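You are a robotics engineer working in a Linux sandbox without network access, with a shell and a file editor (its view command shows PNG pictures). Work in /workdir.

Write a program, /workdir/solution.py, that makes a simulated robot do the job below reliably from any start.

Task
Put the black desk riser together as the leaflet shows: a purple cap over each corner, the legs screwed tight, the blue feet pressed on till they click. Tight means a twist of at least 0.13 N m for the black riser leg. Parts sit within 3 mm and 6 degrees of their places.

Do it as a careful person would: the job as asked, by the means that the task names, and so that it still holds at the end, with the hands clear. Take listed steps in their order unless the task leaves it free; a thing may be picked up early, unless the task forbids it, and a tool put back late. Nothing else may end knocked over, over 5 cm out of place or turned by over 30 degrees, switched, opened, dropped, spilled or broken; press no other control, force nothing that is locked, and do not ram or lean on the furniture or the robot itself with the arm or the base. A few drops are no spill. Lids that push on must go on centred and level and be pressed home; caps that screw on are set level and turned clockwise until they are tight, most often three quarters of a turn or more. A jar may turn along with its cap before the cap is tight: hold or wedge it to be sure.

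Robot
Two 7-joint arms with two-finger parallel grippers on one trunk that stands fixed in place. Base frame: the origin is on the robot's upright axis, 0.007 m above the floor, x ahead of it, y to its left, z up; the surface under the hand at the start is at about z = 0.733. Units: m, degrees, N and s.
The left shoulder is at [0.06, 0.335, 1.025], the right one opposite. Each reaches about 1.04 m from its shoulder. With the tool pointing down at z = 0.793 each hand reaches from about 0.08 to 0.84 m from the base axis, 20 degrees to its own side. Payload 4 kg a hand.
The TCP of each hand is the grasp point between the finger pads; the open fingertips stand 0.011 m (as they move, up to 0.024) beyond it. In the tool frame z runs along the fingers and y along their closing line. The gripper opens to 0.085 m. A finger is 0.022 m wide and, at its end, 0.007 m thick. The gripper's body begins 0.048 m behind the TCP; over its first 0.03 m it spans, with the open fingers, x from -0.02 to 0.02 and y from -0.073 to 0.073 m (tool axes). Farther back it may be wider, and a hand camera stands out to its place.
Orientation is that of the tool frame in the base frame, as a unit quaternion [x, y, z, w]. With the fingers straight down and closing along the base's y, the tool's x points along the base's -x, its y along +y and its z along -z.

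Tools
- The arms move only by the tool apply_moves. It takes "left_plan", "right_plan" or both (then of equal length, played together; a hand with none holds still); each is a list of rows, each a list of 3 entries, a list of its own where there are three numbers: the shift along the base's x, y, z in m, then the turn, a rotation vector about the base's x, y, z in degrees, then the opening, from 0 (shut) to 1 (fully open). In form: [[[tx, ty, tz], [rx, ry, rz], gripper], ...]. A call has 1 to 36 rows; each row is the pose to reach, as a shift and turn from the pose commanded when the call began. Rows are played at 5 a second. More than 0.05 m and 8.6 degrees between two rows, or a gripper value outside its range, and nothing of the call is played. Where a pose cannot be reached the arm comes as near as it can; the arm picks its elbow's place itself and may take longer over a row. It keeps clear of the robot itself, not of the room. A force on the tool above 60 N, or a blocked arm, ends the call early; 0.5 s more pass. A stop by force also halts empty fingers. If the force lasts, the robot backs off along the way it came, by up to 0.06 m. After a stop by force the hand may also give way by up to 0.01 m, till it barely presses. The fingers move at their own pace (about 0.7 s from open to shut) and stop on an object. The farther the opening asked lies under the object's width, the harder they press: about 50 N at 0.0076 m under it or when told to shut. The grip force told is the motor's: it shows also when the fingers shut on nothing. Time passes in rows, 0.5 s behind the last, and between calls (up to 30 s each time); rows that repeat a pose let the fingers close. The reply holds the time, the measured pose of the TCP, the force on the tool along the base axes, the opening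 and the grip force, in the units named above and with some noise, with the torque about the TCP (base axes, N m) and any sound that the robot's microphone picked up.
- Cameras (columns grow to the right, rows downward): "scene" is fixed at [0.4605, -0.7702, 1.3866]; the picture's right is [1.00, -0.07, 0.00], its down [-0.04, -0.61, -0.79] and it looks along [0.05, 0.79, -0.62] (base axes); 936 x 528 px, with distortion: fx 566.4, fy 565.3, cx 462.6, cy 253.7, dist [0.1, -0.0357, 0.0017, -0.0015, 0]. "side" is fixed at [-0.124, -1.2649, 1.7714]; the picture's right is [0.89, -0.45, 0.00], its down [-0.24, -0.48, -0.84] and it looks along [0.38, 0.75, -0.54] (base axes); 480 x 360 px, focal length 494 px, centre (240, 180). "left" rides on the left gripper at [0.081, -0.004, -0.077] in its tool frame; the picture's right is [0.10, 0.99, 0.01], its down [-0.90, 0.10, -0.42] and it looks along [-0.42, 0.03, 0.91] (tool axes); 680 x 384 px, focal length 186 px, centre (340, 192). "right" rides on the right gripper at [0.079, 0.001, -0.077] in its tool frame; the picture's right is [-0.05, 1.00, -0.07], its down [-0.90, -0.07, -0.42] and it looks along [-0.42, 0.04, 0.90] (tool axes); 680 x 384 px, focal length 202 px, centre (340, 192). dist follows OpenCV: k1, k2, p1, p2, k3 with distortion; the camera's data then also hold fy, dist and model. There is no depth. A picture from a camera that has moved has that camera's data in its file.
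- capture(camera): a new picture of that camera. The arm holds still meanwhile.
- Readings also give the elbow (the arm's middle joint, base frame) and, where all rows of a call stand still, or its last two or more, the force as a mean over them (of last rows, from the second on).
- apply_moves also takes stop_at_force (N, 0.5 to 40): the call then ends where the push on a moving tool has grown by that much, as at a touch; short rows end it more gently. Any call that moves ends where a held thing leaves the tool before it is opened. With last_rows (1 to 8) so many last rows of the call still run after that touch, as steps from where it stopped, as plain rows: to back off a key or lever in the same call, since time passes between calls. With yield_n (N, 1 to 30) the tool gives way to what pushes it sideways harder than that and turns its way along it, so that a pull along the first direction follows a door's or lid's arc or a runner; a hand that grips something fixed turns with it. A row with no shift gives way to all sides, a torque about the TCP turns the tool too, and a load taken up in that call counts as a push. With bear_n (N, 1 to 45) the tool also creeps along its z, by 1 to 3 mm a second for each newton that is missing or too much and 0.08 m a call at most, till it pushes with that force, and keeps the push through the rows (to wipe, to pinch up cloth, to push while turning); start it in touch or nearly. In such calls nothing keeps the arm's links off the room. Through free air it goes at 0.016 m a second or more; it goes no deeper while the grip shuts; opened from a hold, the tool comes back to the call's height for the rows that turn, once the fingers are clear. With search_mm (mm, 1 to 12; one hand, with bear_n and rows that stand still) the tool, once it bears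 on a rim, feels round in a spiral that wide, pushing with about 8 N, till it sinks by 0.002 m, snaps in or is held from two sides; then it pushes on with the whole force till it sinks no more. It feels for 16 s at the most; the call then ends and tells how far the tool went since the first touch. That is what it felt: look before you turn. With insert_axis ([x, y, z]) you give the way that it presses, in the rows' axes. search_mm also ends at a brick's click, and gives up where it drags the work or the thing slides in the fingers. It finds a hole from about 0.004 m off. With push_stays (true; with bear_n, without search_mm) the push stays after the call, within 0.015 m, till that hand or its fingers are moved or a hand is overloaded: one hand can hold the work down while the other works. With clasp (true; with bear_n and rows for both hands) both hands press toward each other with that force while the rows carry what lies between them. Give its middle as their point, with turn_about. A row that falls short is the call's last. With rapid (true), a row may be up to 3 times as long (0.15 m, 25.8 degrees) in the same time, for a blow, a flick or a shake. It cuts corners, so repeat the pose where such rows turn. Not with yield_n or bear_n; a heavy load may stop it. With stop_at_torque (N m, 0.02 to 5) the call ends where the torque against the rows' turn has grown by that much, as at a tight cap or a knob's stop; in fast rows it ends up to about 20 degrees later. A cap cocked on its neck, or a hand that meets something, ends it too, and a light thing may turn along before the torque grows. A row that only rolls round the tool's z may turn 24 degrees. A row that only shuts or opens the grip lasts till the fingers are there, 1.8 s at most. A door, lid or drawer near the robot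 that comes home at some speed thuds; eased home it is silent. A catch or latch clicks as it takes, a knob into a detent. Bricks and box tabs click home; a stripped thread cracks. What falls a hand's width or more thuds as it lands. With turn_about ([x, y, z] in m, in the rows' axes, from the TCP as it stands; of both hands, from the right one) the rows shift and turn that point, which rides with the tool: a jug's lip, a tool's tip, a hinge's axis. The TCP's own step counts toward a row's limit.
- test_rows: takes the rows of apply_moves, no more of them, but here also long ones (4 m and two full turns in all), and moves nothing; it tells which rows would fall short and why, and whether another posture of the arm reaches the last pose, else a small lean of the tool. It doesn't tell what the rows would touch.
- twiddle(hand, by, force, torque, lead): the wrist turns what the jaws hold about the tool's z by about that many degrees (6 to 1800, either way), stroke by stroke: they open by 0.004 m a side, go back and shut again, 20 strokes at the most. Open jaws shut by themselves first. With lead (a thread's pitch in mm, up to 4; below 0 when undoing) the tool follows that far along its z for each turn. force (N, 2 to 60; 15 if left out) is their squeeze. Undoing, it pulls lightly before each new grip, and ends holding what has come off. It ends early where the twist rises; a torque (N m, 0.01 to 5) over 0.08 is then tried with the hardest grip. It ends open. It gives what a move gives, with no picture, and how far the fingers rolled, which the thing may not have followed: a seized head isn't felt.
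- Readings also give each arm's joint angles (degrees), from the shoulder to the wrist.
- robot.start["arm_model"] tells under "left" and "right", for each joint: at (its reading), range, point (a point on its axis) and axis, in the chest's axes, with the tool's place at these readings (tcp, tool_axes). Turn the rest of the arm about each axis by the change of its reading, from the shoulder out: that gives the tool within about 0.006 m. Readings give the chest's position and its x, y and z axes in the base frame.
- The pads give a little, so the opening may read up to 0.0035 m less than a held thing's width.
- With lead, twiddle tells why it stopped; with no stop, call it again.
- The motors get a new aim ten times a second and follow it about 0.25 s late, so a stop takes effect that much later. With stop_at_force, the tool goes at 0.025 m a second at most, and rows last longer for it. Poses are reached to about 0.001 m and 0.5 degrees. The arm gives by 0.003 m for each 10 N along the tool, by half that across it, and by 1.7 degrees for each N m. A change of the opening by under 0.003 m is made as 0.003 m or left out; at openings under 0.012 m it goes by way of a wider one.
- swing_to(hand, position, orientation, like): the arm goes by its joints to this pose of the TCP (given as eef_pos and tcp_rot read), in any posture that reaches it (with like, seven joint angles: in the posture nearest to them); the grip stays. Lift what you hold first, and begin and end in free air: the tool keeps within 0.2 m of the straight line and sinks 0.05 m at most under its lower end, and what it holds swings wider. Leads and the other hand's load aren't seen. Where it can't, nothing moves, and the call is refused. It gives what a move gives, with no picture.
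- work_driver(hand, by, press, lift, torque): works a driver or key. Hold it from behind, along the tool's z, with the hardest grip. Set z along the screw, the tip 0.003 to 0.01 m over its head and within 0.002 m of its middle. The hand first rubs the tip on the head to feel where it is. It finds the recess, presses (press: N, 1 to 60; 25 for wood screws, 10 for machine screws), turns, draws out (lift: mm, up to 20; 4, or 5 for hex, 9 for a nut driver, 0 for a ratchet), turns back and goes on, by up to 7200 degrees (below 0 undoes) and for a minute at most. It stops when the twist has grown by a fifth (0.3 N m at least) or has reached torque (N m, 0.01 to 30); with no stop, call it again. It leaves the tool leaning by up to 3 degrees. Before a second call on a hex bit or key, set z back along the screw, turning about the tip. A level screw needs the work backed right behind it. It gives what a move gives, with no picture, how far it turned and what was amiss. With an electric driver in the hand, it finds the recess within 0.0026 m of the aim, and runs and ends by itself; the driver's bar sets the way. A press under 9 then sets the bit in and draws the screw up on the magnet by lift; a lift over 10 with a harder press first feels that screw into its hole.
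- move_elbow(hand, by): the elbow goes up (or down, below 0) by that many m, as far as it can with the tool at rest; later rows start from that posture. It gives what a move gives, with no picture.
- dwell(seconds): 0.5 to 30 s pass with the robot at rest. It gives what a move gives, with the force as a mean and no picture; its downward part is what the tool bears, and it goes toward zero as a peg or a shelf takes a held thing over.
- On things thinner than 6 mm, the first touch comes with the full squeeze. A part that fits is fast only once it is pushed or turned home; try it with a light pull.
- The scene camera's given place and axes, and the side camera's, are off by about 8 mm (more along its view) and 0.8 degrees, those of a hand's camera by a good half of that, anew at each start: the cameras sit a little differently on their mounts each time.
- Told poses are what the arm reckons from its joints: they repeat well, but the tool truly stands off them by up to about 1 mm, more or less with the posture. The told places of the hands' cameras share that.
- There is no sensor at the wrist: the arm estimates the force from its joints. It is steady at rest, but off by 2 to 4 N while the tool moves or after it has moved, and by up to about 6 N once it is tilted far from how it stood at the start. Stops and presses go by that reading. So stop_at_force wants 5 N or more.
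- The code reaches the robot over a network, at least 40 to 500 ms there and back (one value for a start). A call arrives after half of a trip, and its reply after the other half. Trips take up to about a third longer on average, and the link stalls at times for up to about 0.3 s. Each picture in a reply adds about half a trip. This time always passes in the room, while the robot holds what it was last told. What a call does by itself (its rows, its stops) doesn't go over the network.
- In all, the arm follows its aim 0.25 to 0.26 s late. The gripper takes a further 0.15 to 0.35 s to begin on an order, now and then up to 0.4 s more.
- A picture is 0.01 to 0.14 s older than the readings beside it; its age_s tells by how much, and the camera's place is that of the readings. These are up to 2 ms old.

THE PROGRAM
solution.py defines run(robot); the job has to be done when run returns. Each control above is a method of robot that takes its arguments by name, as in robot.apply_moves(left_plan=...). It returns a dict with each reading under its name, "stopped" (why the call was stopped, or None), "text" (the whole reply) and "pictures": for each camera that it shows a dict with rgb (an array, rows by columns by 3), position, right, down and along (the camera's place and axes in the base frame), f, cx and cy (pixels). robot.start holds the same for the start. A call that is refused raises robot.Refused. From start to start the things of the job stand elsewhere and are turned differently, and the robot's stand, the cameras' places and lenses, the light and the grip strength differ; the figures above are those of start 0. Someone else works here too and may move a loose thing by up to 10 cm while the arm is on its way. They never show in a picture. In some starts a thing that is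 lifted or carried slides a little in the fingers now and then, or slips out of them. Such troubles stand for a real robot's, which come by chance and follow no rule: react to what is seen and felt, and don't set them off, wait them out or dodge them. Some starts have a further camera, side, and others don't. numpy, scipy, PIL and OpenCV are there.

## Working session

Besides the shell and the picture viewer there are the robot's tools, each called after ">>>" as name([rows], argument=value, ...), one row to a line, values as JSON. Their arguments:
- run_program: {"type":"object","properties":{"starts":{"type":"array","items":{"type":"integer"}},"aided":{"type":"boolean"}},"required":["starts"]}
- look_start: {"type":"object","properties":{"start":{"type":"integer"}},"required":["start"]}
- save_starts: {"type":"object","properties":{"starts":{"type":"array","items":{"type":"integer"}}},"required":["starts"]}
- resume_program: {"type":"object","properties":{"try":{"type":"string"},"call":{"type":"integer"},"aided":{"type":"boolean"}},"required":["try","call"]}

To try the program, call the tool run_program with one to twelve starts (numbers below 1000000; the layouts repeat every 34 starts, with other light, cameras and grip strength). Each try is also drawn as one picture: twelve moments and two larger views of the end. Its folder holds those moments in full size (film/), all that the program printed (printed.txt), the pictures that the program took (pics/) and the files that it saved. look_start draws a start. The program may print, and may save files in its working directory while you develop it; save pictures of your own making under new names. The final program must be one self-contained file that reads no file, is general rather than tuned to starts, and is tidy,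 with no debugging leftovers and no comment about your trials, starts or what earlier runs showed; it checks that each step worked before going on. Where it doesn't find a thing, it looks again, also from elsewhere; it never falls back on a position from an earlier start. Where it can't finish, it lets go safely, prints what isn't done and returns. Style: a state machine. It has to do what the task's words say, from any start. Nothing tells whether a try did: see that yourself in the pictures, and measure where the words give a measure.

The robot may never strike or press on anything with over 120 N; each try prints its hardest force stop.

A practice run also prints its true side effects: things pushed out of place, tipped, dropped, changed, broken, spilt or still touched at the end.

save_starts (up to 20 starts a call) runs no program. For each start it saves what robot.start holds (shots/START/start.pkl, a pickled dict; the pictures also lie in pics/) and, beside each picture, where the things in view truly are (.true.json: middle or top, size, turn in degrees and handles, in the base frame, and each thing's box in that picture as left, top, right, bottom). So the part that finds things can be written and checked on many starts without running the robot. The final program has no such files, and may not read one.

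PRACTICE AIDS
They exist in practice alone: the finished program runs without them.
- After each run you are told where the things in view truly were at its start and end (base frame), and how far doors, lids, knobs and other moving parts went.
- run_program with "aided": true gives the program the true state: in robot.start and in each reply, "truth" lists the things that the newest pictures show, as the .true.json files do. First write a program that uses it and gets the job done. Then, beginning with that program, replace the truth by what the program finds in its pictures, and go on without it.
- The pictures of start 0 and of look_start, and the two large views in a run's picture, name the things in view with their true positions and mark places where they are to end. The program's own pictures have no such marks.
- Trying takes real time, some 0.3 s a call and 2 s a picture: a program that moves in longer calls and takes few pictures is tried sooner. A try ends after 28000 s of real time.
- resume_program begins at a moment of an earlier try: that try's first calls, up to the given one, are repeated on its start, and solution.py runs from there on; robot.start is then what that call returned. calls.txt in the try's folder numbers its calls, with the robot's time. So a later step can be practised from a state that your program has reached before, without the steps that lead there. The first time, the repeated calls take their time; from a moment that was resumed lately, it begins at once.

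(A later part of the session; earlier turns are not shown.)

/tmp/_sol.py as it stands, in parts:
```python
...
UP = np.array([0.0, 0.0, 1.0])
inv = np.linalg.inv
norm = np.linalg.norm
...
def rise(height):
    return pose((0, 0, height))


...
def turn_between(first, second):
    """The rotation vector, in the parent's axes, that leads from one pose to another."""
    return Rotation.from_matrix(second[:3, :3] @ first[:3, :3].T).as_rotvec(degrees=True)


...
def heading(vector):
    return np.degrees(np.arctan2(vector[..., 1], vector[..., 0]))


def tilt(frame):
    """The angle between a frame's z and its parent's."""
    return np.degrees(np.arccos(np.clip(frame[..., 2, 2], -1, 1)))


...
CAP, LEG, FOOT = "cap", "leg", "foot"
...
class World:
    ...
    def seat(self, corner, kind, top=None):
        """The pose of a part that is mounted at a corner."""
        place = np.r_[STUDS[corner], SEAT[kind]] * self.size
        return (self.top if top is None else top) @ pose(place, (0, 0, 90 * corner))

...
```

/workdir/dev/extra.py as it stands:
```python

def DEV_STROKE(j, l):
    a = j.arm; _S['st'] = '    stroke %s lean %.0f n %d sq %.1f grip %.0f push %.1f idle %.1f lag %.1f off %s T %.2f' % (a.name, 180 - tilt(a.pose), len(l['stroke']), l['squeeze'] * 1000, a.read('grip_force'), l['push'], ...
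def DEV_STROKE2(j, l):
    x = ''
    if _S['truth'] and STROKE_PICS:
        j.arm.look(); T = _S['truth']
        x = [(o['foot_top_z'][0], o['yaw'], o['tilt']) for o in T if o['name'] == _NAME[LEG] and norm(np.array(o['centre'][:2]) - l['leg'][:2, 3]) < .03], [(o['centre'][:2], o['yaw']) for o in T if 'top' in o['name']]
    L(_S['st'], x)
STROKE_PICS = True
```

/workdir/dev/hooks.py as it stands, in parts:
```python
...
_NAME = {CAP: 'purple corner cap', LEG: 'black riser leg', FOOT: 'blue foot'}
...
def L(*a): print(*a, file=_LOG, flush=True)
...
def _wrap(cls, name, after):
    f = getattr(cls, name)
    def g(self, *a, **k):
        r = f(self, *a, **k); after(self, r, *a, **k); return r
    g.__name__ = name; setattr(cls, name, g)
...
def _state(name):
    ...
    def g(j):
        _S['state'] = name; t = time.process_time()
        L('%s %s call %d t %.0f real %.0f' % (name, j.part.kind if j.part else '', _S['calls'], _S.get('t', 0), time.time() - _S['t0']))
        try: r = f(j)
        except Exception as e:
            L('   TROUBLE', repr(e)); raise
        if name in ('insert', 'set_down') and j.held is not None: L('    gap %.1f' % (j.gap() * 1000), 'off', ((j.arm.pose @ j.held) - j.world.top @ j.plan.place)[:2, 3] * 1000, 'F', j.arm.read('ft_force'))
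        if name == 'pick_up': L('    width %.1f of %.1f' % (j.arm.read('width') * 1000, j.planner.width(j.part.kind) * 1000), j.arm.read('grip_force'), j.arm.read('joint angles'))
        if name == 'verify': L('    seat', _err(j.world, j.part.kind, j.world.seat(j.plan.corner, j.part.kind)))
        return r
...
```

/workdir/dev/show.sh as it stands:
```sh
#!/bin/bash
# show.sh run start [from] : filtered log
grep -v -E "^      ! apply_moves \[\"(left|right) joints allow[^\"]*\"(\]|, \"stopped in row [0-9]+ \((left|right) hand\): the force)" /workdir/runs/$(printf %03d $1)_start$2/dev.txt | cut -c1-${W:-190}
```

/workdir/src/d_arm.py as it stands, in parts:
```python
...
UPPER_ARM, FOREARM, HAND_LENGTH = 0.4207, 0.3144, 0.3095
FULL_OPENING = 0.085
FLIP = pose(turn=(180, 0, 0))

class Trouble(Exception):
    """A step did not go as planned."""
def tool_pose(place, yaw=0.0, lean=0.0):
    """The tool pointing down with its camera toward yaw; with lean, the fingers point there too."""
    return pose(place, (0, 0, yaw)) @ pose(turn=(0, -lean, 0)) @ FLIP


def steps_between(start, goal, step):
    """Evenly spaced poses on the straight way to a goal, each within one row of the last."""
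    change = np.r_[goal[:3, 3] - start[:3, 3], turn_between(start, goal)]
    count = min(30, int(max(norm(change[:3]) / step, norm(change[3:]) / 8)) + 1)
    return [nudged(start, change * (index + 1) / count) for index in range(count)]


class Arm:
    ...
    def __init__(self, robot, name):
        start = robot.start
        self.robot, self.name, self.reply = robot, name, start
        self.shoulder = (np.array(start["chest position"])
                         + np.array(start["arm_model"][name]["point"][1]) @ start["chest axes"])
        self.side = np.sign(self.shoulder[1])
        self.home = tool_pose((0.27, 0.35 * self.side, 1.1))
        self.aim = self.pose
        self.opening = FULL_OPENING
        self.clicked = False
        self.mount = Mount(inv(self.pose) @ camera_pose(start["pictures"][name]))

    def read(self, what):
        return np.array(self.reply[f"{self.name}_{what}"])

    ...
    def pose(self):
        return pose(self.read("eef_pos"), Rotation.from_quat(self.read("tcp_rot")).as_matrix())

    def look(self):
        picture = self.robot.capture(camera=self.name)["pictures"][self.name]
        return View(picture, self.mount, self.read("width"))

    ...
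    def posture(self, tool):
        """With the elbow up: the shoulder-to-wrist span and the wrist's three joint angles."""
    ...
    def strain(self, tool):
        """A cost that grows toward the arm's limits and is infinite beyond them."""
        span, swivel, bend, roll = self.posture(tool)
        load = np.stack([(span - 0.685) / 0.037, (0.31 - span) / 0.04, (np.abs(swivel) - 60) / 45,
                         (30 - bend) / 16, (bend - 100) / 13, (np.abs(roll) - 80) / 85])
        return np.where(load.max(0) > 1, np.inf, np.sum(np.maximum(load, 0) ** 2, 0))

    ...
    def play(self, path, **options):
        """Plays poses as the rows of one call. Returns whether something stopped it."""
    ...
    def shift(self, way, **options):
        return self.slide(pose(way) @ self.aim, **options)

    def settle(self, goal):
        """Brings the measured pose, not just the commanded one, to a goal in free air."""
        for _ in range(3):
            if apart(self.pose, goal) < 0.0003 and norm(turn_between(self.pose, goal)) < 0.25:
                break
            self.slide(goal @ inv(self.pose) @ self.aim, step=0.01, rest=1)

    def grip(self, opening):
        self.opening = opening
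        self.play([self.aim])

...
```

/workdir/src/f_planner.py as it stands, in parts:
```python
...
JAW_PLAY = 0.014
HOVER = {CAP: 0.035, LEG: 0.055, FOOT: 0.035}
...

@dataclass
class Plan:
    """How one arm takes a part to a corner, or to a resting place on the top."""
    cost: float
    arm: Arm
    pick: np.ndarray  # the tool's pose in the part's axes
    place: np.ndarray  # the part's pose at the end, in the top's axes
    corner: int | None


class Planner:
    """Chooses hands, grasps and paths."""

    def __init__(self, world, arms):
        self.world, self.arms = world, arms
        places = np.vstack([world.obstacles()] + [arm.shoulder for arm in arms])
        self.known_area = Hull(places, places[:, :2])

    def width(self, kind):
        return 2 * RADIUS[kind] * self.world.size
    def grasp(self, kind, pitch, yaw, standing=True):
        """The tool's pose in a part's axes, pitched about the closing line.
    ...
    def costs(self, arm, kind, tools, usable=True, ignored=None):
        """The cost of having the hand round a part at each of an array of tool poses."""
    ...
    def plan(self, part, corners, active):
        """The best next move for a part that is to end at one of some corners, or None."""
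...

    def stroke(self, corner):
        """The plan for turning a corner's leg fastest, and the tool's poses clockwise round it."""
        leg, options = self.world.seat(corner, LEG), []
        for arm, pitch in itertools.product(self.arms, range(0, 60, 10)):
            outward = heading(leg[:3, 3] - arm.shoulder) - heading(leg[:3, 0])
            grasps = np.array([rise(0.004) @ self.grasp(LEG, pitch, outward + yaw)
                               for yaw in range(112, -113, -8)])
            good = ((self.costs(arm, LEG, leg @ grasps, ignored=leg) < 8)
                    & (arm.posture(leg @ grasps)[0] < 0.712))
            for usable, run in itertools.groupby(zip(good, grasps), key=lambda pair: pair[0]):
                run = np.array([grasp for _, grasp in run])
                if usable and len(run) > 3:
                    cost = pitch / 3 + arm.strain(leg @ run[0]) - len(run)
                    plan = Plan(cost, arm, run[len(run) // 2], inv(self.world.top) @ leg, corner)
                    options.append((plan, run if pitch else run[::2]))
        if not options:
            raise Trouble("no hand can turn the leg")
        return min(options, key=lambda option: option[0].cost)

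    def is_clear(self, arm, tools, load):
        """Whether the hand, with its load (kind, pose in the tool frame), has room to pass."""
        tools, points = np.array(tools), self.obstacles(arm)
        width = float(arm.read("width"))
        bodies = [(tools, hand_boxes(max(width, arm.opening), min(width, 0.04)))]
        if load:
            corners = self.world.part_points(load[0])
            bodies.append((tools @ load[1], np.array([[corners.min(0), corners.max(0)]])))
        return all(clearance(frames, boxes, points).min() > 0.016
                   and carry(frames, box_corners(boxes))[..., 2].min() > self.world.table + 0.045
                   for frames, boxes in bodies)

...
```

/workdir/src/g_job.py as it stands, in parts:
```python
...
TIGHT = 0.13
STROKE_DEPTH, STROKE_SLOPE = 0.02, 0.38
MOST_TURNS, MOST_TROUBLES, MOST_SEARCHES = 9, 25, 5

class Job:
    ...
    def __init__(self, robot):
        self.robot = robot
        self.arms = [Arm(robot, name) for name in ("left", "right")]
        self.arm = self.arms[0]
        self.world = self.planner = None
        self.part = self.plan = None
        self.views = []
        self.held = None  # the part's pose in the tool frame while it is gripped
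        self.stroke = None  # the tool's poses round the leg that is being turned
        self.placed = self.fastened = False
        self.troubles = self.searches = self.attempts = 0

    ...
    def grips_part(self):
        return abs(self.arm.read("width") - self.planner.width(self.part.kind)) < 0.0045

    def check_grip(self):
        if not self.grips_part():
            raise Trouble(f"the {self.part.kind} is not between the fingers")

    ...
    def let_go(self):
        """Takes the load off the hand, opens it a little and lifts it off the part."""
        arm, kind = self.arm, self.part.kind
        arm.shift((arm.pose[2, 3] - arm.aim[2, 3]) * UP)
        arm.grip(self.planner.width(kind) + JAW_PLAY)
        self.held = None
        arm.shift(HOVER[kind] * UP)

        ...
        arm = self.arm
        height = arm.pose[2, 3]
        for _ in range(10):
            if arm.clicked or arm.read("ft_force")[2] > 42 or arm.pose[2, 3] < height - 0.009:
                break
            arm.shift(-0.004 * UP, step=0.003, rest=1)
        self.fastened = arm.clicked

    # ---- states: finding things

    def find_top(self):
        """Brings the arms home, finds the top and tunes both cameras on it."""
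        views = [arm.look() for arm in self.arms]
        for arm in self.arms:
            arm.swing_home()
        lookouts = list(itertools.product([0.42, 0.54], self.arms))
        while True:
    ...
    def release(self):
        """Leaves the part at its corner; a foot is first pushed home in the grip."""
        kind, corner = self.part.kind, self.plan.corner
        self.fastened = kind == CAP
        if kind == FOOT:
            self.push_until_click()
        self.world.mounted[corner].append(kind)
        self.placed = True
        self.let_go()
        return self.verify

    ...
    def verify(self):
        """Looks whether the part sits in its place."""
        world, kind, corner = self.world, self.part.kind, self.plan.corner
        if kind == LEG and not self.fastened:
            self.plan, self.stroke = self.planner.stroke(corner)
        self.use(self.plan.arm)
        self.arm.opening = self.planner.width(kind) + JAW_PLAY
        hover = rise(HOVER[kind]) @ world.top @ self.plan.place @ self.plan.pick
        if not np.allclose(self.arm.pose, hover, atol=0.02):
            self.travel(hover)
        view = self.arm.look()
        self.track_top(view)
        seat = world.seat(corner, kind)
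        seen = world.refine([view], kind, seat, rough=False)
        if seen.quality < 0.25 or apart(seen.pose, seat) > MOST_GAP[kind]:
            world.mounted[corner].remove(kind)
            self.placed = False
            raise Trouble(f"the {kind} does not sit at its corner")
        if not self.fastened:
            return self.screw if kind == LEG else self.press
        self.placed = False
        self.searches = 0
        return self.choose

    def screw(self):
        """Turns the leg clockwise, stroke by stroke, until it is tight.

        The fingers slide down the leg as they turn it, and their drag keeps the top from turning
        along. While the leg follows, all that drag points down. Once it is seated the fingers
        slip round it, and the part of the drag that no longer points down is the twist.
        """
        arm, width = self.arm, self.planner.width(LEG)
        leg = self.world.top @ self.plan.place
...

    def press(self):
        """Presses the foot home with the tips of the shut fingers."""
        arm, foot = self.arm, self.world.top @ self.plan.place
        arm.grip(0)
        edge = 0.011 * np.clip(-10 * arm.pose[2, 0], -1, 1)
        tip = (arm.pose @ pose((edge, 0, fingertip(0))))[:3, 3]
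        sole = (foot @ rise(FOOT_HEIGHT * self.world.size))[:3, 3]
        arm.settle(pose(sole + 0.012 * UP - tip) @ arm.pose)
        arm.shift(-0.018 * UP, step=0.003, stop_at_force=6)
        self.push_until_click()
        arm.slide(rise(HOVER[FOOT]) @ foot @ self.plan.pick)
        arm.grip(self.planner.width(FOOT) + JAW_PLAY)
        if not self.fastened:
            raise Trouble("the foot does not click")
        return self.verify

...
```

View /tmp/a.png

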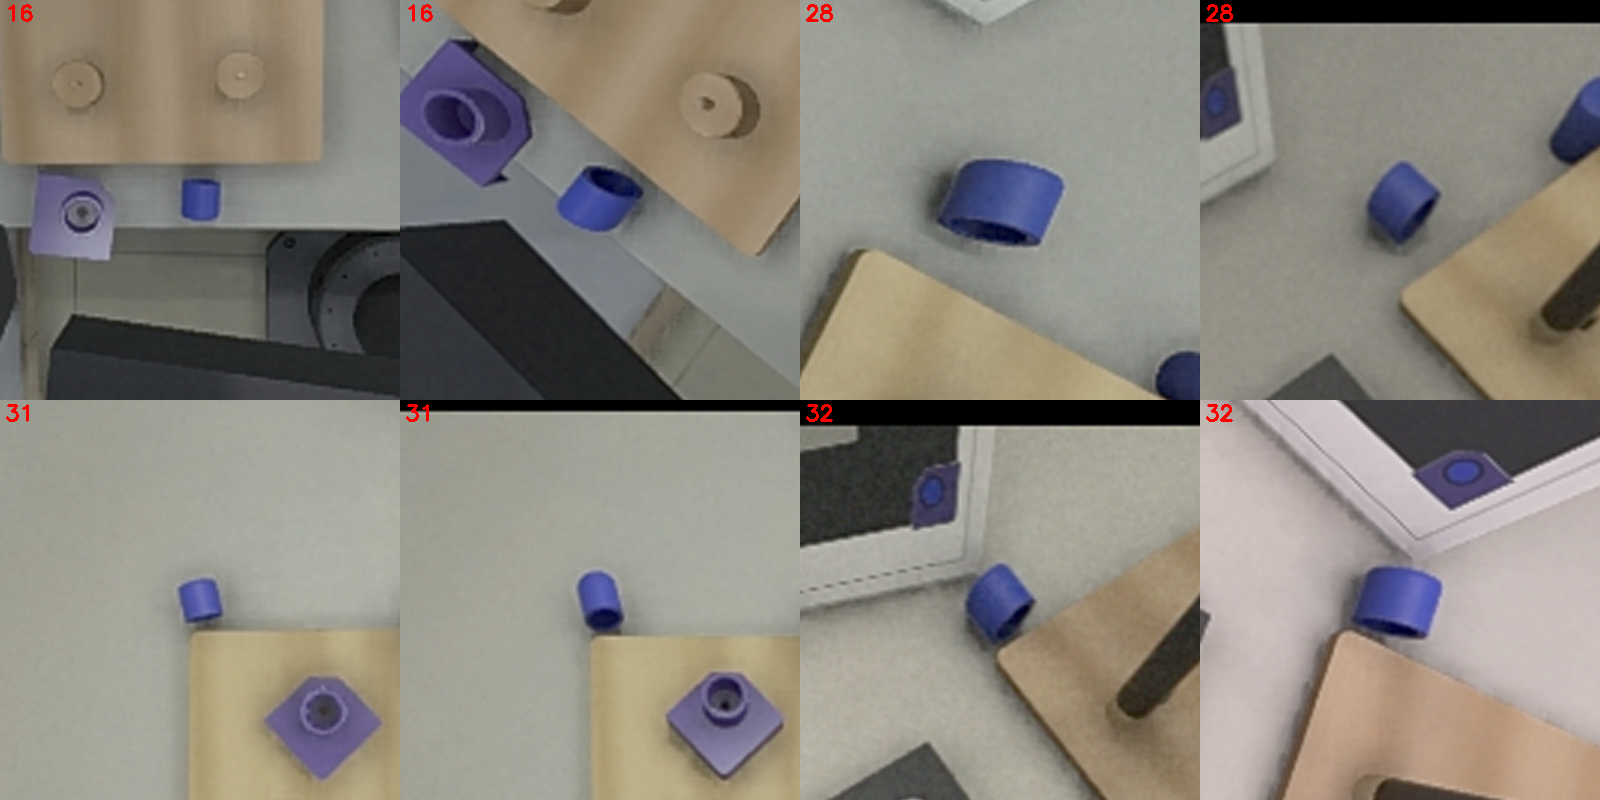

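```bash
cd /workdir; cp -r src /tmp/src_c3; python3 - <<'E'
import re
p='/workdir/src/g_job.py'; s=open(p).read()
a=s.index('    def screw(self):'); b=s.index('    def press(self):')
s=s[:a]+'''    def grip_leg(self):
        """Finds the lightest squeeze that can make the leg tight, by pushing along the leg."""
        arm, stroke = self.arm, self.stroke
        arm.settle(rise(HOVER[LEG]) @ self.world.top @ self.plan.place @ self.plan.pick)
        if arm.shift(-HOVER[LEG] * UP, step=0.005, stop_at_force=8):
            raise Trouble("the fingers do not get round the leg")
        while True:
            stroke.drag, stroke.idle_twist = self.work_leg(0, 0)
            if stroke.drag > STROKE_PUSH - 4 or arm.squeeze > HARDEST_SQUEEZE:
                return self.screw
            arm.squeeze += 0.0015 if stroke.drag > 0.6 * STROKE_PUSH else 0.003

    def screw(self):
        """Turns the leg clockwise, stroke by stroke, until it is tight.

        The fingers push down on the leg as they turn it, which keeps the top from turning along.
        While the leg follows, all their drag points down. Once it is seated they slip round it
        and sink, and the part of the drag that no longer points down is the twist. A short, level
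        stroke then measures it.
        """
        stroke, radius = self.stroke, self.planner.width(LEG) / 2
        seated = DEV_SEATED
        for _ in range(int(MOST_TURNS * 360 / stroke.angles[0])):
            push, twist = self.work_leg(*((LAST_STROKE, 0) if seated else (360, STROKE_SLOPE)))
            sunk = (stroke.drag - push) * stroke.give
            if twist - stroke.idle_twist > TIGHT + TWIST_DOUBT or (
                    seated and sunk > 0.0045
                    and radius * np.sqrt(stroke.drag ** 2 - push ** 2) > TIGHT):
                self.fastened = True
                break
            seated = sunk > 0.003
        self.let_go()
        if not self.fastened:
            raise Trouble("the leg does not get tight")
        return self.verify

'''+s[b:]
a=s.index('    # ---- states: finding things')
s=s[:a]+'''    def work_leg(self, angle, slope):
        """Grips the leg, turns it through the last degrees of the stroke and lets it go.

        The hand aims ever lower along a slope, so that the arm's own give pushes on the leg.
        Returns the push and the twist that are left at the end.
        """
        arm, stroke, width = self.arm, self.stroke, self.planner.width(LEG)
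        tools = self.world.top @ self.plan.place @ stroke.grasps
        here = np.argmin([norm(turn_between(arm.aim, tool)) for tool in tools])
        first = np.argmax(stroke.angles <= angle)
        arm.play(tools[np.linspace(here, first, abs(here - first) + 1, dtype=int)])
        arm.grip(width - arm.squeeze)
        self.check_grip()
        ramp = slope * width / 2 * np.radians(stroke.angles[first:])
        depth = max(STROKE_PUSH * stroke.give, STROKE_PUSH / 2 * stroke.give + ramp[0])
        path = [rise(height - depth) @ tool for height, tool in zip(ramp, tools[first:])]
        if arm.play(steps_between(arm.aim, path[0], 0.012) + path):
            raise Trouble("the leg or the top gave way")
        self.check_grip()
        lag, twist = arm.pose[2, 3] - arm.aim[2, 3], arm.read("torque")[2]
        DEV_STROKE(self, locals())
        arm.shift(lag * UP)
        arm.grip(width + 0.009)
        DEV_STROKE2(self, locals())
        return lag / stroke.give, twist

'''+s[a:]
s=s.replace('''STROKE_DEPTH, STROKE_SLOPE = 0.02, 0.38
''','''TWIST_DOUBT = 0.3  # by so much the arm's own estimate of a twist may be off
STROKE_PUSH, STROKE_SLOPE, LAST_STROKE = 27, 0.38, 80
HARDEST_SQUEEZE = 0.0085
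''')
s=s.replace("return self.screw if kind == LEG else self.press","return self.grip_leg if kind == LEG else self.press")
s=s.replace("        self.stroke = None  # the tool's poses round the leg that is being turned\n","        self.stroke = None\n")
s=s.replace('''        return abs(self.arm.read("width") - self.planner.width(self.part.kind)) < 0.0045
''','''        return (abs(self.arm.read("width") - self.planner.width(self.part.kind)) < 0.0045
                and self.arm.read("grip_force") > 5)
''')
open(p,'w').write(s)

p='/workdir/src/f_planner.py'; s=open(p).read()
a=s.index('    def stroke(self, corner):'); b=s.index('    def is_clear(')
s=s[:a]+'''    def stroke(self, corner):
        """The plan and the stroke that turn a corner's leg fastest."""
        leg, options = self.world.seat(corner, LEG), []
        yaws = np.arange(112, -113, -8)
        for arm, pitch in itertools.product(self.arms, range(0, 60, 10)):
            outward = leg[:2, 3] - arm.shoulder[:2]
            grasps = np.array([rise(0.004) @ self.grasp(LEG, pitch, yaw)
                               for yaw in yaws + heading(outward) - heading(leg[:3, 0])])
            good = ((self.costs(arm, LEG, leg @ grasps, ignored=leg) < 8)
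                    & (arm.posture(leg @ grasps)[0] < 0.712))
            for usable, run in itertools.groupby(range(len(yaws)), key=lambda index: good[index]):
                run = list(run)
                if usable and len(run) > 3:
                    cost = pitch / 3 + arm.strain(leg @ grasps[run[0]]) - len(run)
                    run = run if pitch else run[::2]
                    options.append((
                        Plan(cost, arm, grasps[run[-1]], inv(self.world.top) @ leg, corner),
                        Stroke(grasps[run], yaws[run] - yaws[run[-1]], ARM_GIVE * norm(outward))))
        if not options:
            raise Trouble("no hand can turn the leg")
        return min(options, key=lambda option: option[0].cost)

'''+s[b:]
s=s.replace('''class Planner:
''','''@dataclass
class Stroke:
    """How a hand turns a leg."""
    grasps: np.ndarray  # the tool's poses in the leg's axes, clockwise
    angles: np.ndarray  # how far each of them is from the last
    give: float  # how far the arm gives upward for each newton
    drag: float = 0.0  # the push that the fingers are known to bear without sliding
    idle_twist: float = 0.0


class Planner:
''')
s=s.replace("Plan(cost, arm, grasps[run[-1]], inv(self.world.top) @ leg, corner),","Plan(cost, arm, grasps[run[len(run) // 2]], place, corner),")
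s=s.replace('''        leg, options = self.world.seat(corner, LEG), []
        yaws = np.arange(112, -113, -8)
''','''        leg, place = self.world.seat(corner, LEG), self.world.seat(corner, LEG, pose())
        yaws, options = np.arange(112, -113, -8), []
''')
open(p,'w').write(s)
p='/workdir/src/d_arm.py'; s=open(p).read()
s=s.replace("FULL_OPENING = 0.085\n","ARM_GIVE = 1 / 880  # m per N of upward push, for each m between shoulder and hand\nFULL_OPENING = 0.085\n")
s=s.replace("        self.clicked = False\n","        self.squeeze = 0.002  # how far under a leg's width the fingers shut to turn it\n        self.clicked = False\n")
open(p,'w').write(s)
E
cat /tmp/d.py; cat /tmp/b.py; dev/show.sh 16 3 | grep -E "stroke|screw" | head -12;  dev/show.sh 16 16 | grep -E "stroke|screw" | head -32
```

```text
exec(open('/workdir/dev/lib.py').read())
np.set_printoptions(precision=2)
rng=np.random.default_rng(0)
for run,s in [(16,0),(16,3),(16,12),(16,16)]:
    good=[];bad=[];rec=[]
    for e in events(run,s):
        if e['state'] not in('align','verify'): continue
        v=evview(e); W=evworld(e); o=[o for o in e['truth'] if 'top' in o['name']][0]
        cov=lambda seen: placed(W.shapes[e['part'][0]], seen.tool @ e['held']) if e['held'] is not None else []
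        T=pose((*o['centre'][:2],W.top[2,3]),(0,0,o['yaw'])); sp=[0.004, 0.004, 0.0003, 0, 0, 2]
        t,q=fit_pose([v],W.riser_shape(),T,sp,[3,2,1.5,1.5],covers=cov); good.append(q)
        k=np.argmin([norm((W.seat(k,CAP)-v.tool)[:2,3]) for k in range(4)]); c=W.seat(k,CAP,t)
        a=rng.choice([-8,-4,-2,2,4,8]); g=c@spin(a)@inv(c)@t
        for R,S,L in (([3,2,1.5,1.5],sp,bad),([24,16,12,8,5,3,2,1.5],[.02,.02,.0003,0,0,6],rec)):
            t2,q2=fit_pose([v],W.riser_shape(),g,S,R,covers=cov)
            if apart(t,t2)>.002: L.append(q2)
    print(s,len(good),'good',np.percentile(good,[0,5,20,50]),'bad',len(bad),np.sort(bad)[-5:],'wide fails',len(rec),np.sort(rec)[-4:])
exec(open('/workdir/dev/lib.py').read())
np.set_printoptions(precision=1)
run,s=int(sys.argv[1]),int(sys.argv[2])
E=events(run,s); T=pickle.load(open(f'/workdir/runs/{run:03d}_start{s}/trace.pkl','rb'))
for e in E:
    if e['state']!='align': continue
    v=evview(e); W=evworld(e); kind=e['part'][0]; P=v.tool@e['held']
    c=(P@pose(np.array((4.8,4.8,3) if kind==CAP else (0,0,HEIGHT[kind]/2))*W.size))[:3,3]
    o=min((o for o in e['truth'] if o['name']==NAME[kind]),key=lambda o:norm(c-o['centre']))
    t=next((t for t in T if t['call']>e['call'] and 'stop_at_force' in t['args']))
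    h=e['hand']; tool=pose(t[h+'_eef_pos'],Rotation.from_quat(t[h+'_tcp_rot']).as_matrix())
    k=np.argmin([apart(W.seat(k,kind),P) for k in range(4)])
    under=[o for o in e['truth'] if o['name']==NAME[LEG if kind==FOOT else CAP] and norm(np.array(o['centre'][:2])-W.seat(k,kind)[:2,3])<.015 and kind!=CAP]
    ue=''
    if under: ue=(W.middle(LEG if kind==FOOT else CAP,W.seat(k,kind))[:2]-under[0]['centre'][:2])*1000
    print(e['call'],kind,'true-exp (tool)',v.tool[:3,:3].T@(o['centre']-c)*1000,'tilt %.0f/%s'%(tilt(P),o['tilt']),'stop',((tool@e['held'])-W.seat(k,kind))[:3,3]*1000,t[h+'_ft_force'],'seat err',ue)
screw leg call 179 t 327 real 304
    stroke right lean 0 n 15 sq 2.0 grip 21 push 19.7 idle -0.8 lag 11.7 off [-0.3 -0.4] T 0.02 F[-7.2 -3.5] ([(0.766, -104.0, 0)], [([0.522, -0.062], -102.0)])
    stroke right lean 0 n 15 sq 3.2 grip 17 push 16.9 idle -1.8 lag 9.0 off [ 0.1 -0.1] T 0.08 F[-4.7 -0.6] ([(0.766, 40.0, 0)], [([0.522, -0.062], -102.0)])
    stroke right lean 1 n 15 sq 5.1 grip 32 push 31.5 idle -2.2 lag 17.3 off [0.6 0.7] T -0.05 F[-7.7  2.4] ([(0.765, 178.0, 0)], [([0.522, -0.062], -102.0)])
    stroke right lean 0 n 15 sq 5.1 grip 33 push 35.9 idle -2.9 lag 18.6 off [ 0.9 -0.1] T 0.02 F[-9.9 -2.5] ([(0.764, -47.0, 0)], [([0.522, -0.062], -102.0)])
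    stroke right lean 0 n 15 sq 5.1 grip 33 push 33.2 idle -0.2 lag 18.3 off [0.8 0.5] T -0.02 F[-7.4 -1.2] ([(0.764, 90.0, 0)], [([0.522, -0.062], -102.0)])
    stroke right lean 1 n 15 sq 5.1 grip 32 push 31.9 idle -1.4 lag 16.7 off [ 0.3 -0.6] T -0.08 F[-6.8 -1.2] ([(0.763, -135.0, 0)], [([0.522, -0.062], -102.0)])
    stroke right lean 0 n 15 sq 5.1 grip 33 push 30.4 idle -0.2 lag 18.5 off [0.8 0.4] T -0.07 F[-8.1  0.5] ([(0.763, 2.0, 0)], [([0.522, -0.062], -102.0)])
    stroke right lean 0 n 15 sq 5.1 grip 32 push 17.4 idle -2.1 lag 10.2 off [0.7 0.6] T 0.38 F[-2.5  0.6] ([(0.762, -103.0, 0)], [([0.522, -0.062], -102.0)])
    stroke right lean 0 n 15 sq 5.1 grip 32 push 15.7 idle -2.1 lag 9.0 off [ 0.2 -1.6] T 0.42 F[-5.1 -3.7] ([(0.762, -105.0, 0)], [([0.523, -0.06], -102.0)])
screw leg call 269 t 508 real 549
    stroke left lean 0 n 15 sq 2.0 grip 21 push 20.8 idle 0.7 lag 10.7 off [-1.1 -1.1] T 0.06 F[-4.5  1.6] ([(0.766, 137.0, 0)], [([0.523, -0.057], -103.0)])
screw leg call 210 t 343 real 324
    stroke left lean 0 n 15 sq 2.0 grip 21 push 18.3 idle 0.1 lag 14.7 off [-0.3 -0.6] T 0.20 F[-5.2  2.8] ([(0.765, -26.0, 0)], [([0.54, 0.129], -73.0)])
    stroke left lean 0 n 15 sq 3.2 grip 22 push 20.0 idle 0.0 lag 15.6 off [-0.5 -0.9] T 0.10 F[-5.8  4. ] ([(0.764, 107.0, 0)], [([0.541, 0.129], -73.0)])
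    stroke left lean 0 n 15 sq 5.1 grip 33 push 24.0 idle -0.8 lag 19.3 off [ 0.6 -0.1] T 0.12 F[-5.5  3.6] ([(0.764, -117.0, 0)], [([0.541, 0.129], -73.0)])
    stroke left lean 1 n 15 sq 5.1 grip 33 push 24.3 idle 0.2 lag 19.0 off [ 0.2 -0.7] T 0.16 F[-6.   5.4] ([(0.763, 19.0, 0)], [([0.541, 0.129], -73.0)])
    stroke left lean 0 n 15 sq 5.1 grip 34 push 23.7 idle 0.8 lag 19.0 off [-0.3 -0.8] T 0.07 F[-6.8  5.5] ([(0.762, 155.0, 0)], [([0.541, 0.129], -73.0)])
    stroke left lean 0 n 15 sq 5.1 grip 33 push 23.5 idle 0.5 lag 17.5 off [0.5 0.3] T 0.35 F[-3.4  3. ] ([(0.762, -59.0, 0)], [([0.54, 0.129], -73.0)])
    stroke left lean 0 n 15 sq 5.1 grip 33 push 13.2 idle 1.1 lag 10.9 off [-0.3 -0.6] T 0.36 F[-4.5  2.3] ([(0.762, -69.0, 0)], [([0.541, 0.129], -73.0)])
    stroke left lean 0 n 15 sq 5.1 grip 33 push 12.8 idle 1.0 lag 10.4 off [0.7 0.1] T 0.23 F[-5.   2.7] ([(0.762, -69.0, 0)], [([0.54, 0.129], -73.0)])
screw leg call 293 t 493 real 530
    stroke left lean 0 n 15 sq 2.0 grip 21 push 18.0 idle 0.5 lag 10.1 off [-0.1 -1.2] T 0.16 F[-3.   0.5] ([(0.765, 52.0, 0)], [([0.541, 0.13], -73.0)])
    stroke left lean 0 n 15 sq 3.2 grip 21 push 19.4 idle -0.1 lag 9.9 off [-0.2 -1.2] T 0.13 F[-4.8  0.6] ([(0.764, -165.0, 0)], [([0.541, 0.13], -73.0)])
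    stroke left lean 0 n 15 sq 5.1 grip 33 push 29.9 idle 0.0 lag 16.1 off [ 0.3 -0.6] T 0.05 F[-6.6  2.1] ([(0.764, -26.0, 0)], [([0.541, 0.131], -73.0)])
    stroke left lean 0 n 15 sq 5.1 grip 34 push 33.1 idle -0.9 lag 17.4 off [0.6 0.9] T 0.16 F[-8.3  4. ] ([(0.763, 108.0, 0)], [([0.541, 0.131], -73.0)])
    stroke left lean 1 n 15 sq 5.1 grip 34 push 30.5 idle 0.9 lag 17.7 off [0.5 0.2] T 0.18 F[-6.7  4.2] ([(0.763, -114.0, 0)], [([0.541, 0.131], -73.0)])
    stroke left lean 1 n 15 sq 5.1 grip 33 push 29.8 idle -0.6 lag 15.8 off [-0.1  0.1] T 0.26 F[-6.6  4.5] ([(0.762, 23.0, 0)], [([0.541, 0.131], -73.0)])
    stroke left lean 0 n 15 sq 5.1 grip 33 push 14.9 idle 1.4 lag 8.2 off [-1.1 -1.5] T 0.29 F[-3.5 -1.3] ([(0.762, 9.0, 0)], [([0.541, 0.131], -73.0)])
    stroke left lean 0 n 15 sq 5.1 grip 33 push 13.9 idle 1.5 lag 8.1 off [0.4 1.3] T 0.34 F[-2.9  2.6] ([(0.762, 8.0, 0)], [([0.541, 0.131], -73.0)])
screw leg call 378 t 647 real 761
    stroke left lean 0 n 15 sq 2.0 grip 15 push 11.0 idle 1.7 lag 7.0 off [-0.1 -1.1] T 0.11 F[-3.9  3.1] ([(0.765, -48.0, 0)], [([0.54, 0.131], -73.0)])
    stroke left lean 0 n 15 sq 3.2 grip 22 push 22.0 idle -1.1 lag 11.7 off [ 0.1 -1.2] T 0.13 F[-4.2  3.9] ([(0.764, 94.0, 0)], [([0.54, 0.13], -73.0)])
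    stroke left lean 1 n 15 sq 5.1 grip 33 push 29.1 idle -0.2 lag 16.7 off [ 0.6 -0.5] T 0.14 F[-3.8  6.7] ([(0.764, -127.0, 0)], [([0.54, 0.13], -73.0)])
    stroke left lean 0 n 15 sq 5.1 grip 33 push 30.4 idle -0.4 lag 18.9 off [ 1.  -0.8] T 0.08 F[-4.2  6.1] ([(0.763, 8.0, 0)], [([0.54, 0.13], -73.0)])
    stroke left lean 1 n 15 sq 5.1 grip 34 push 30.7 idle 0.0 lag 18.2 off [-0.2 -1.3] T 0.20 F[-6.3  7. ] ([(0.763, 145.0, 0)], [([0.54, 0.13], -73.0)])
    stroke left lean 1 n 15 sq 5.1 grip 33 push 26.0 idle -0.2 lag 15.5 off [ 0.5 -1.2] T 0.26 F[-4.4  6.5] ([(0.762, -71.0, 0)], [([0.54, 0.13], -73.0)])
    stroke left lean 0 n 15 sq 5.1 grip 33 push 13.1 idle 1.3 lag 8.8 off [2.3 0. ] T 0.54 F[-0.1  4.2] ([(0.762, -83.0, 0)], [([0.539, 0.13], -73.0)])
    stroke left lean 0 n 15 sq 5.1 grip 34 push 15.0 idle 0.8 lag 9.5 off [ 1.4 -0.7] T 0.38 F[-2.3  2.6] ([(0.762, -84.0, 0)], [([0.54, 0.13], -73.0)])
screw leg call 468 t 819 real 1009
    stroke left lean 0 n 15 sq 2.0 grip 14 push 12.4 idle 0.3 lag 5.6 off [ 0.3 -0.6] T 0.14 F[-2.8  3.3] ([(0.765, -10.0, 0)], [([0.54, 0.13], -73.0)])
    stroke left lean 0 n 15 sq 3.2 grip 21 push 18.3 idle 0.2 lag 7.8 off [ 0.3 -0.7] T 0.22 F[-4.8  1.8] ([(0.764, 134.0, 0)], [([0.54, 0.13], -73.0)])
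    stroke left lean 0 n 15 sq 5.1 grip 34 push 33.5 idle -0.8 lag 14.0 off [ 0.5 -0.9] T 0.25 F[-7.2  4.7] ([(0.764, -85.0, 0)], [([0.54, 0.13], -73.0)])
    stroke left lean 1 n 15 sq 5.1 grip 33 push 31.6 idle 0.5 lag 12.9 off [ 0.2 -0.7] T 0.12 F[-5.3  3. ] ([(0.763, 48.0, 0)], [([0.54, 0.13], -73.0)])
```

```bash
cd /workdir; python3 - <<'E'
p='/workdir/src/g_job.py'; s=open(p).read()
a=s.index('    def grip_leg(self):'); b=s.index('    def press(self):')
s=s[:a]+'''    def reach_leg(self):
        """Lowers the open fingers round the leg."""
        self.arm.settle(rise(HOVER[LEG]) @ self.world.top @ self.plan.place @ self.plan.pick)
        if self.arm.shift(-HOVER[LEG] * UP, step=0.005, stop_at_force=8):
            raise Trouble("the fingers do not get round the leg")
        return self.try_leg

    def try_leg(self):
        """Measures the twist that the leg bears, with a push and then a short, level stroke.

        The push shows how much the fingers can drag. While the leg follows them, all that drag
        keeps pointing down. Once it is seated they slip round it and sink, and the part of the
        drag that no longer points down is the twist.
        """
        arm, stroke = self.arm, self.stroke
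        tools = rise(-STROKE_PUSH * stroke.give) @ self.grip_leg(TRIAL_STROKE)
        self.drag = self.drive_leg(tools[:1])
        idle = arm.read("torque")[2]
        push = min(self.drive_leg(tools), self.drag)
        twist = arm.read("torque")[2] - idle - TORQUE_DOUBT
        if (self.drag - push) * stroke.give > 0.0045:
            twist = self.planner.width(LEG) / 2 * np.sqrt(self.drag ** 2 - push ** 2)
        self.free_leg()
        if twist > TIGHT and self.turns > FEWEST_TURNS:
            self.fastened = True
            self.let_go()
            return self.verify
        if self.turns > MOST_TURNS:
            self.turns = FEWEST_TURNS
            raise Trouble("the leg does not get tight")
        if self.drag < STROKE_PUSH - 4 and arm.squeeze < HARDEST_SQUEEZE:
            arm.squeeze += 0.0013 if self.drag > 0.6 * STROKE_PUSH else 0.0026
            return self.try_leg
        return self.screw

    def screw(self):
        """Turns the leg clockwise by one stroke, pushing down so that the top stays put."""
        stroke, tools = self.stroke, self.grip_leg(360)
        ramp = STROKE_SLOPE * self.planner.width(LEG) / 2 * np.radians(stroke.angles)
        depth = max(STROKE_PUSH * stroke.give, STROKE_PUSH / 2 * stroke.give + ramp[0])
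        push = self.drive_leg([rise(height - depth) @ tool for height, tool in zip(ramp, tools)])
        resisted = (self.drag - push) * stroke.give > 0.003 or self.arm.read("torque")[2] > 0.7
        self.free_leg()
        return self.try_leg if resisted or self.turns > MOST_TURNS else self.screw

'''+s[b:]
a=s.index('    def work_leg('); b=s.index('    # ---- states: finding things')
s=s[:a]+'''    def grip_leg(self, angle):
        """Grips the leg at most an angle before the stroke's end; returns the poses from there."""
        arm, stroke = self.arm, self.stroke
        tools = self.world.top @ self.plan.place @ stroke.grasps
        here = np.argmin([norm(turn_between(arm.aim, tool)) for tool in tools])
        first = np.argmax(stroke.angles <= angle)
        arm.play(tools[np.linspace(here, first, abs(here - first) + 1, dtype=int)])
        arm.grip(self.planner.width(LEG) - arm.squeeze)
        self.check_grip()
        self.turns += stroke.angles[first] / 360
        return tools[first:]

    def drive_leg(self, path):
        """Aims the hand that grips the leg along a path; returns its downward push at the end."""
        arm = self.arm
        if arm.play([*steps_between(arm.aim, path[0], 0.012), *path]):
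            raise Trouble("the leg or the top gave way")
        self.check_grip()
        return (arm.pose[2, 3] - arm.aim[2, 3]) / self.stroke.give

    def free_leg(self):
        self.arm.relax()
        self.arm.grip(self.planner.width(LEG) + 0.009)

'''+s[b:]
s=s.replace('''TWIST_DOUBT = 0.3  # by so much the arm's own estimate of a twist may be off
STROKE_PUSH, STROKE_SLOPE, LAST_STROKE = 27, 0.38, 80
''','''TORQUE_DOUBT = 0.35  # by so much the arm's own estimate of a twist may be off
STROKE_PUSH, STROKE_SLOPE, TRIAL_STROKE = 27, 0.38, 80
''')
s=s.replace("MOST_TURNS, MOST_TROUBLES, MOST_SEARCHES = 9, 25, 5","FEWEST_TURNS, MOST_TURNS = 2, 9\nMOST_TROUBLES, MOST_SEARCHES = 25, 5")
s=s.replace("return self.grip_leg if kind == LEG else self.press","return self.reach_leg if kind == LEG else self.press")
s=s.replace("        self.stroke = None\n","        self.stroke, self.drag, self.turns = None, 0.0, 0.0\n")
s=s.replace("        arm.shift((arm.pose[2, 3] - arm.aim[2, 3]) * UP)\n        arm.grip(self.planner.width(kind) + JAW_PLAY)","        arm.relax()\n        arm.grip(self.planner.width(kind) + JAW_PLAY)")
s=s.replace("        self.fastened = kind == CAP\n","        self.fastened, self.turns = kind == CAP, 0.0\n")
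open(p,'w').write(s)
p='/workdir/src/f_planner.py'; s=open(p).read()
s=s.replace('''    drag: float = 0.0  # the push that the fingers are known to bear without sliding
    idle_twist: float = 0.0
''','')
open(p,'w').write(s)
p='/workdir/src/d_arm.py'; s=open(p).read()
s=s.replace('''    def grip(self, opening):''','''    def relax(self):
        """Stops pushing down."""
        self.shift((self.pose[2, 3] - self.aim[2, 3]) * UP)

    def grip(self, opening):''')
s=s.replace("self.squeeze = 0.002 ","self.squeeze = 0.0028 ")
s=s.replace("tool_pose((0.27, 0.35","tool_pose((0.24, 0.35")
open(p,'w').write(s)
open('/workdir/dev/extra.py','w').write('''
def _drive(j, r, path):
    a = j.arm; L('    stroke %s lean %.0f n %d sq %.1f grip %.0f push %.1f Fz %.1f lag %.1f off %s T %.2f turns %.1f' % (a.name, 180 - tilt(a.pose), len(path), a.squeeze * 1000, a.read('grip_force'), r, a.read('ft_force')[2], (a.pose[2, 3] - a.aim[2, 3]) * 1000, (a.pose - a.aim)[:2, 3] * 1000, a.read('torque')[2], j.turns))
_wrap(Job, 'drive_leg', _drive)
def _free(j, r):
    if _S['truth'] and _S['state'] == 'try_leg':
        j.arm.look(); T = _S['truth']; leg = j.world.top @ j.plan.place
        L('      true', [(o['foot_top_z'][0], o['yaw'], o['tilt']) for o in T if o['name'] == _NAME[LEG] and norm(np.array(o['centre'][:2]) - leg[:2, 3]) < .03], 'seat %.4f' % leg[2, 3], [(o['centre'][:2], o['yaw']) for o in T if 'top' in o['name']])
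_wrap(Job, 'free_leg', _free)
''')
p='/workdir/dev/hooks.py'; s=open(p).read()
s=s.replace("        L('%s %s call %d","        name == 'screw' or L('%s %s call %d")
open(p,'w').write(s)
E
python3 /tmp/b.py 16 3
```

```text
68 cap true-exp (tool) [-0.5 -0.5  0.1] tilt 0/1 stop [ 0.7 -0.6  0. ] [-0.7, -0.4, -1.1] seat err 
90 cap true-exp (tool) [-0.9 -0.   0.7] tilt 0/1 stop [ 0.3 -1.8  1.4] [0.6, 2.8, 0.6] seat err 
114 cap true-exp (tool) [-0.5 -0.8 -0.1] tilt 0/0 stop [ 0.2 -0.2  0.3] [3.6, 2.7, 0.9] seat err 
142 cap true-exp (tool) [-0.8  0.4  1.2] tilt 0/1 stop [-0.  -0.6  0.9] [-1.0, 1.6, 0.3] seat err 
169 leg true-exp (tool) [-0.1 -0.  -1.6] tilt 0/0 stop [ 0.5 -0.7  3. ] [-1.1, 1.5, -1.2] seat err [ 1.1 -0. ]
258 leg true-exp (tool) [-0.8  0.2 -0.7] tilt 0/0 stop [-1.   0.7  3.4] [0.8, 0.3, -0.5] seat err [-0.3  1.5]
350 leg true-exp (tool) [-0.8  0.7 -1.2] tilt 0/0 stop [-0.7  0.5 12.8] [-0.4, 1.1, -0.6] seat err 
356 leg true-exp (tool) [-0.6  0.9 -1. ] tilt 0/1 stop [ 2.2 -0.3 12.8] [-0.8, 1.5, -0.2] seat err 
362 leg true-exp (tool) [-0.9  0.1 -0.9] tilt 0/0 stop [-1.9 -0.6 13.2] [0.4, 0.1, -2.5] seat err 
368 leg true-exp (tool) [-1.9  0.3 -1.1] tilt 0/3 stop [-1.5 -0.4 12.9] [1.3, 1.1, -0.8] seat err 
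374 leg true-exp (tool) [-1.9  0.4 -1.9] tilt 0/2 stop [ 2.3 -1.2 12.7] [-0.8, 0.9, -1.6] seat err 
380 leg true-exp (tool) [-2.1 -0.4 -1.6] tilt 0/2 stop [-0.6  1.5 12.8] [1.3, 2.6, -0.1] seat err 
386 leg true-exp (tool) [-2.2  0.2 -0.8] tilt 0/2 stop [ 4.2  0.9 12.8] [1.3, -0.7, -2.4] seat err 
392 leg true-exp (tool) [-1.6  0.1 -1.9] tilt 0/2 stop [-4.6 -1.4 12.8] [0.9, 0.4, -0.9] seat err 
402 leg true-exp (tool) [-2.3 -0.4 -1. ] tilt 0/2 stop [ -12.6 -124.6   -4.2] [-0.4, 0.6, 2.6] seat err [0.4 0.7]
423 leg true-exp (tool) [-0.8  1.2 -1.2] tilt 0/1 stop [2.1 0.7 3.3] [-0.5, 1.1, -1.2] seat err [-0.2  1.1]
514 leg true-exp (tool) [0.2 1.1 1.7] tilt 0/0 stop [ 5.1 -2.6 15.3] [2.4, 1.2, -1.3] seat err [-0.1  0.7]
520 leg true-exp (tool) [ 2.5  0.9 -0.2] tilt 0/4 stop [ 0.1  0.2 14. ] [1.9, 1.1, -0.3] seat err [-1.3  0.4]
526 leg true-exp (tool) [ 1.9  1.3 -0.2] tilt 0/4 stop [-4.3  1.6  7.9] [0.9, 3.1, -2.0] seat err [-1.4  0.5]
532 leg true-exp (tool) [-0.8  0.1  0.3] tilt 1/1 stop [-2.3  1.5  5.2] [2.3, 0.6, -0.5] seat err [-1.   1.2]
624 foot true-exp (tool) [-1.6 -0.1 -3.1] tilt 0/0 stop [ 0.1 -0.3 -1.1] [-1.2, 1.5, 0.4] seat err [0.8 0.5]
652 foot true-exp (tool) [-0.2  0.4 -1.1] tilt 0/0 stop [ 0.8  0.2 17.3] [-1.7, 1.6, 2.3] seat err [ 0.2 -0.4]
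658 foot true-exp (tool) [-0.   0.5 -0.8] tilt 1/1 stop [ 0.1 -0.2 17.6] [-1.5, 1.0, -0.7] seat err [ 0.7 -0.4]
664 foot true-exp (tool) [ 0.1  0.1 -0.6] tilt 0/0 stop [ 2.5 -1.  19. ] [-1.7, 1.9, 1.6] seat err [ 0.5 -0.6]
670 foot true-exp (tool) [ 0.2  0.9 -1.3] tilt 0/1 stop [-2.1  1.   0.7] [-1.1, 2.5, 0.7] seat err [ 0.5 -0.4]
700 foot true-exp (tool) [-0.7 -0.1 -0.7] tilt 0/0 stop [-0.3  0.6  1.7] [-1.1, 1.3, 0.7] seat err [0.5 0.4]
```

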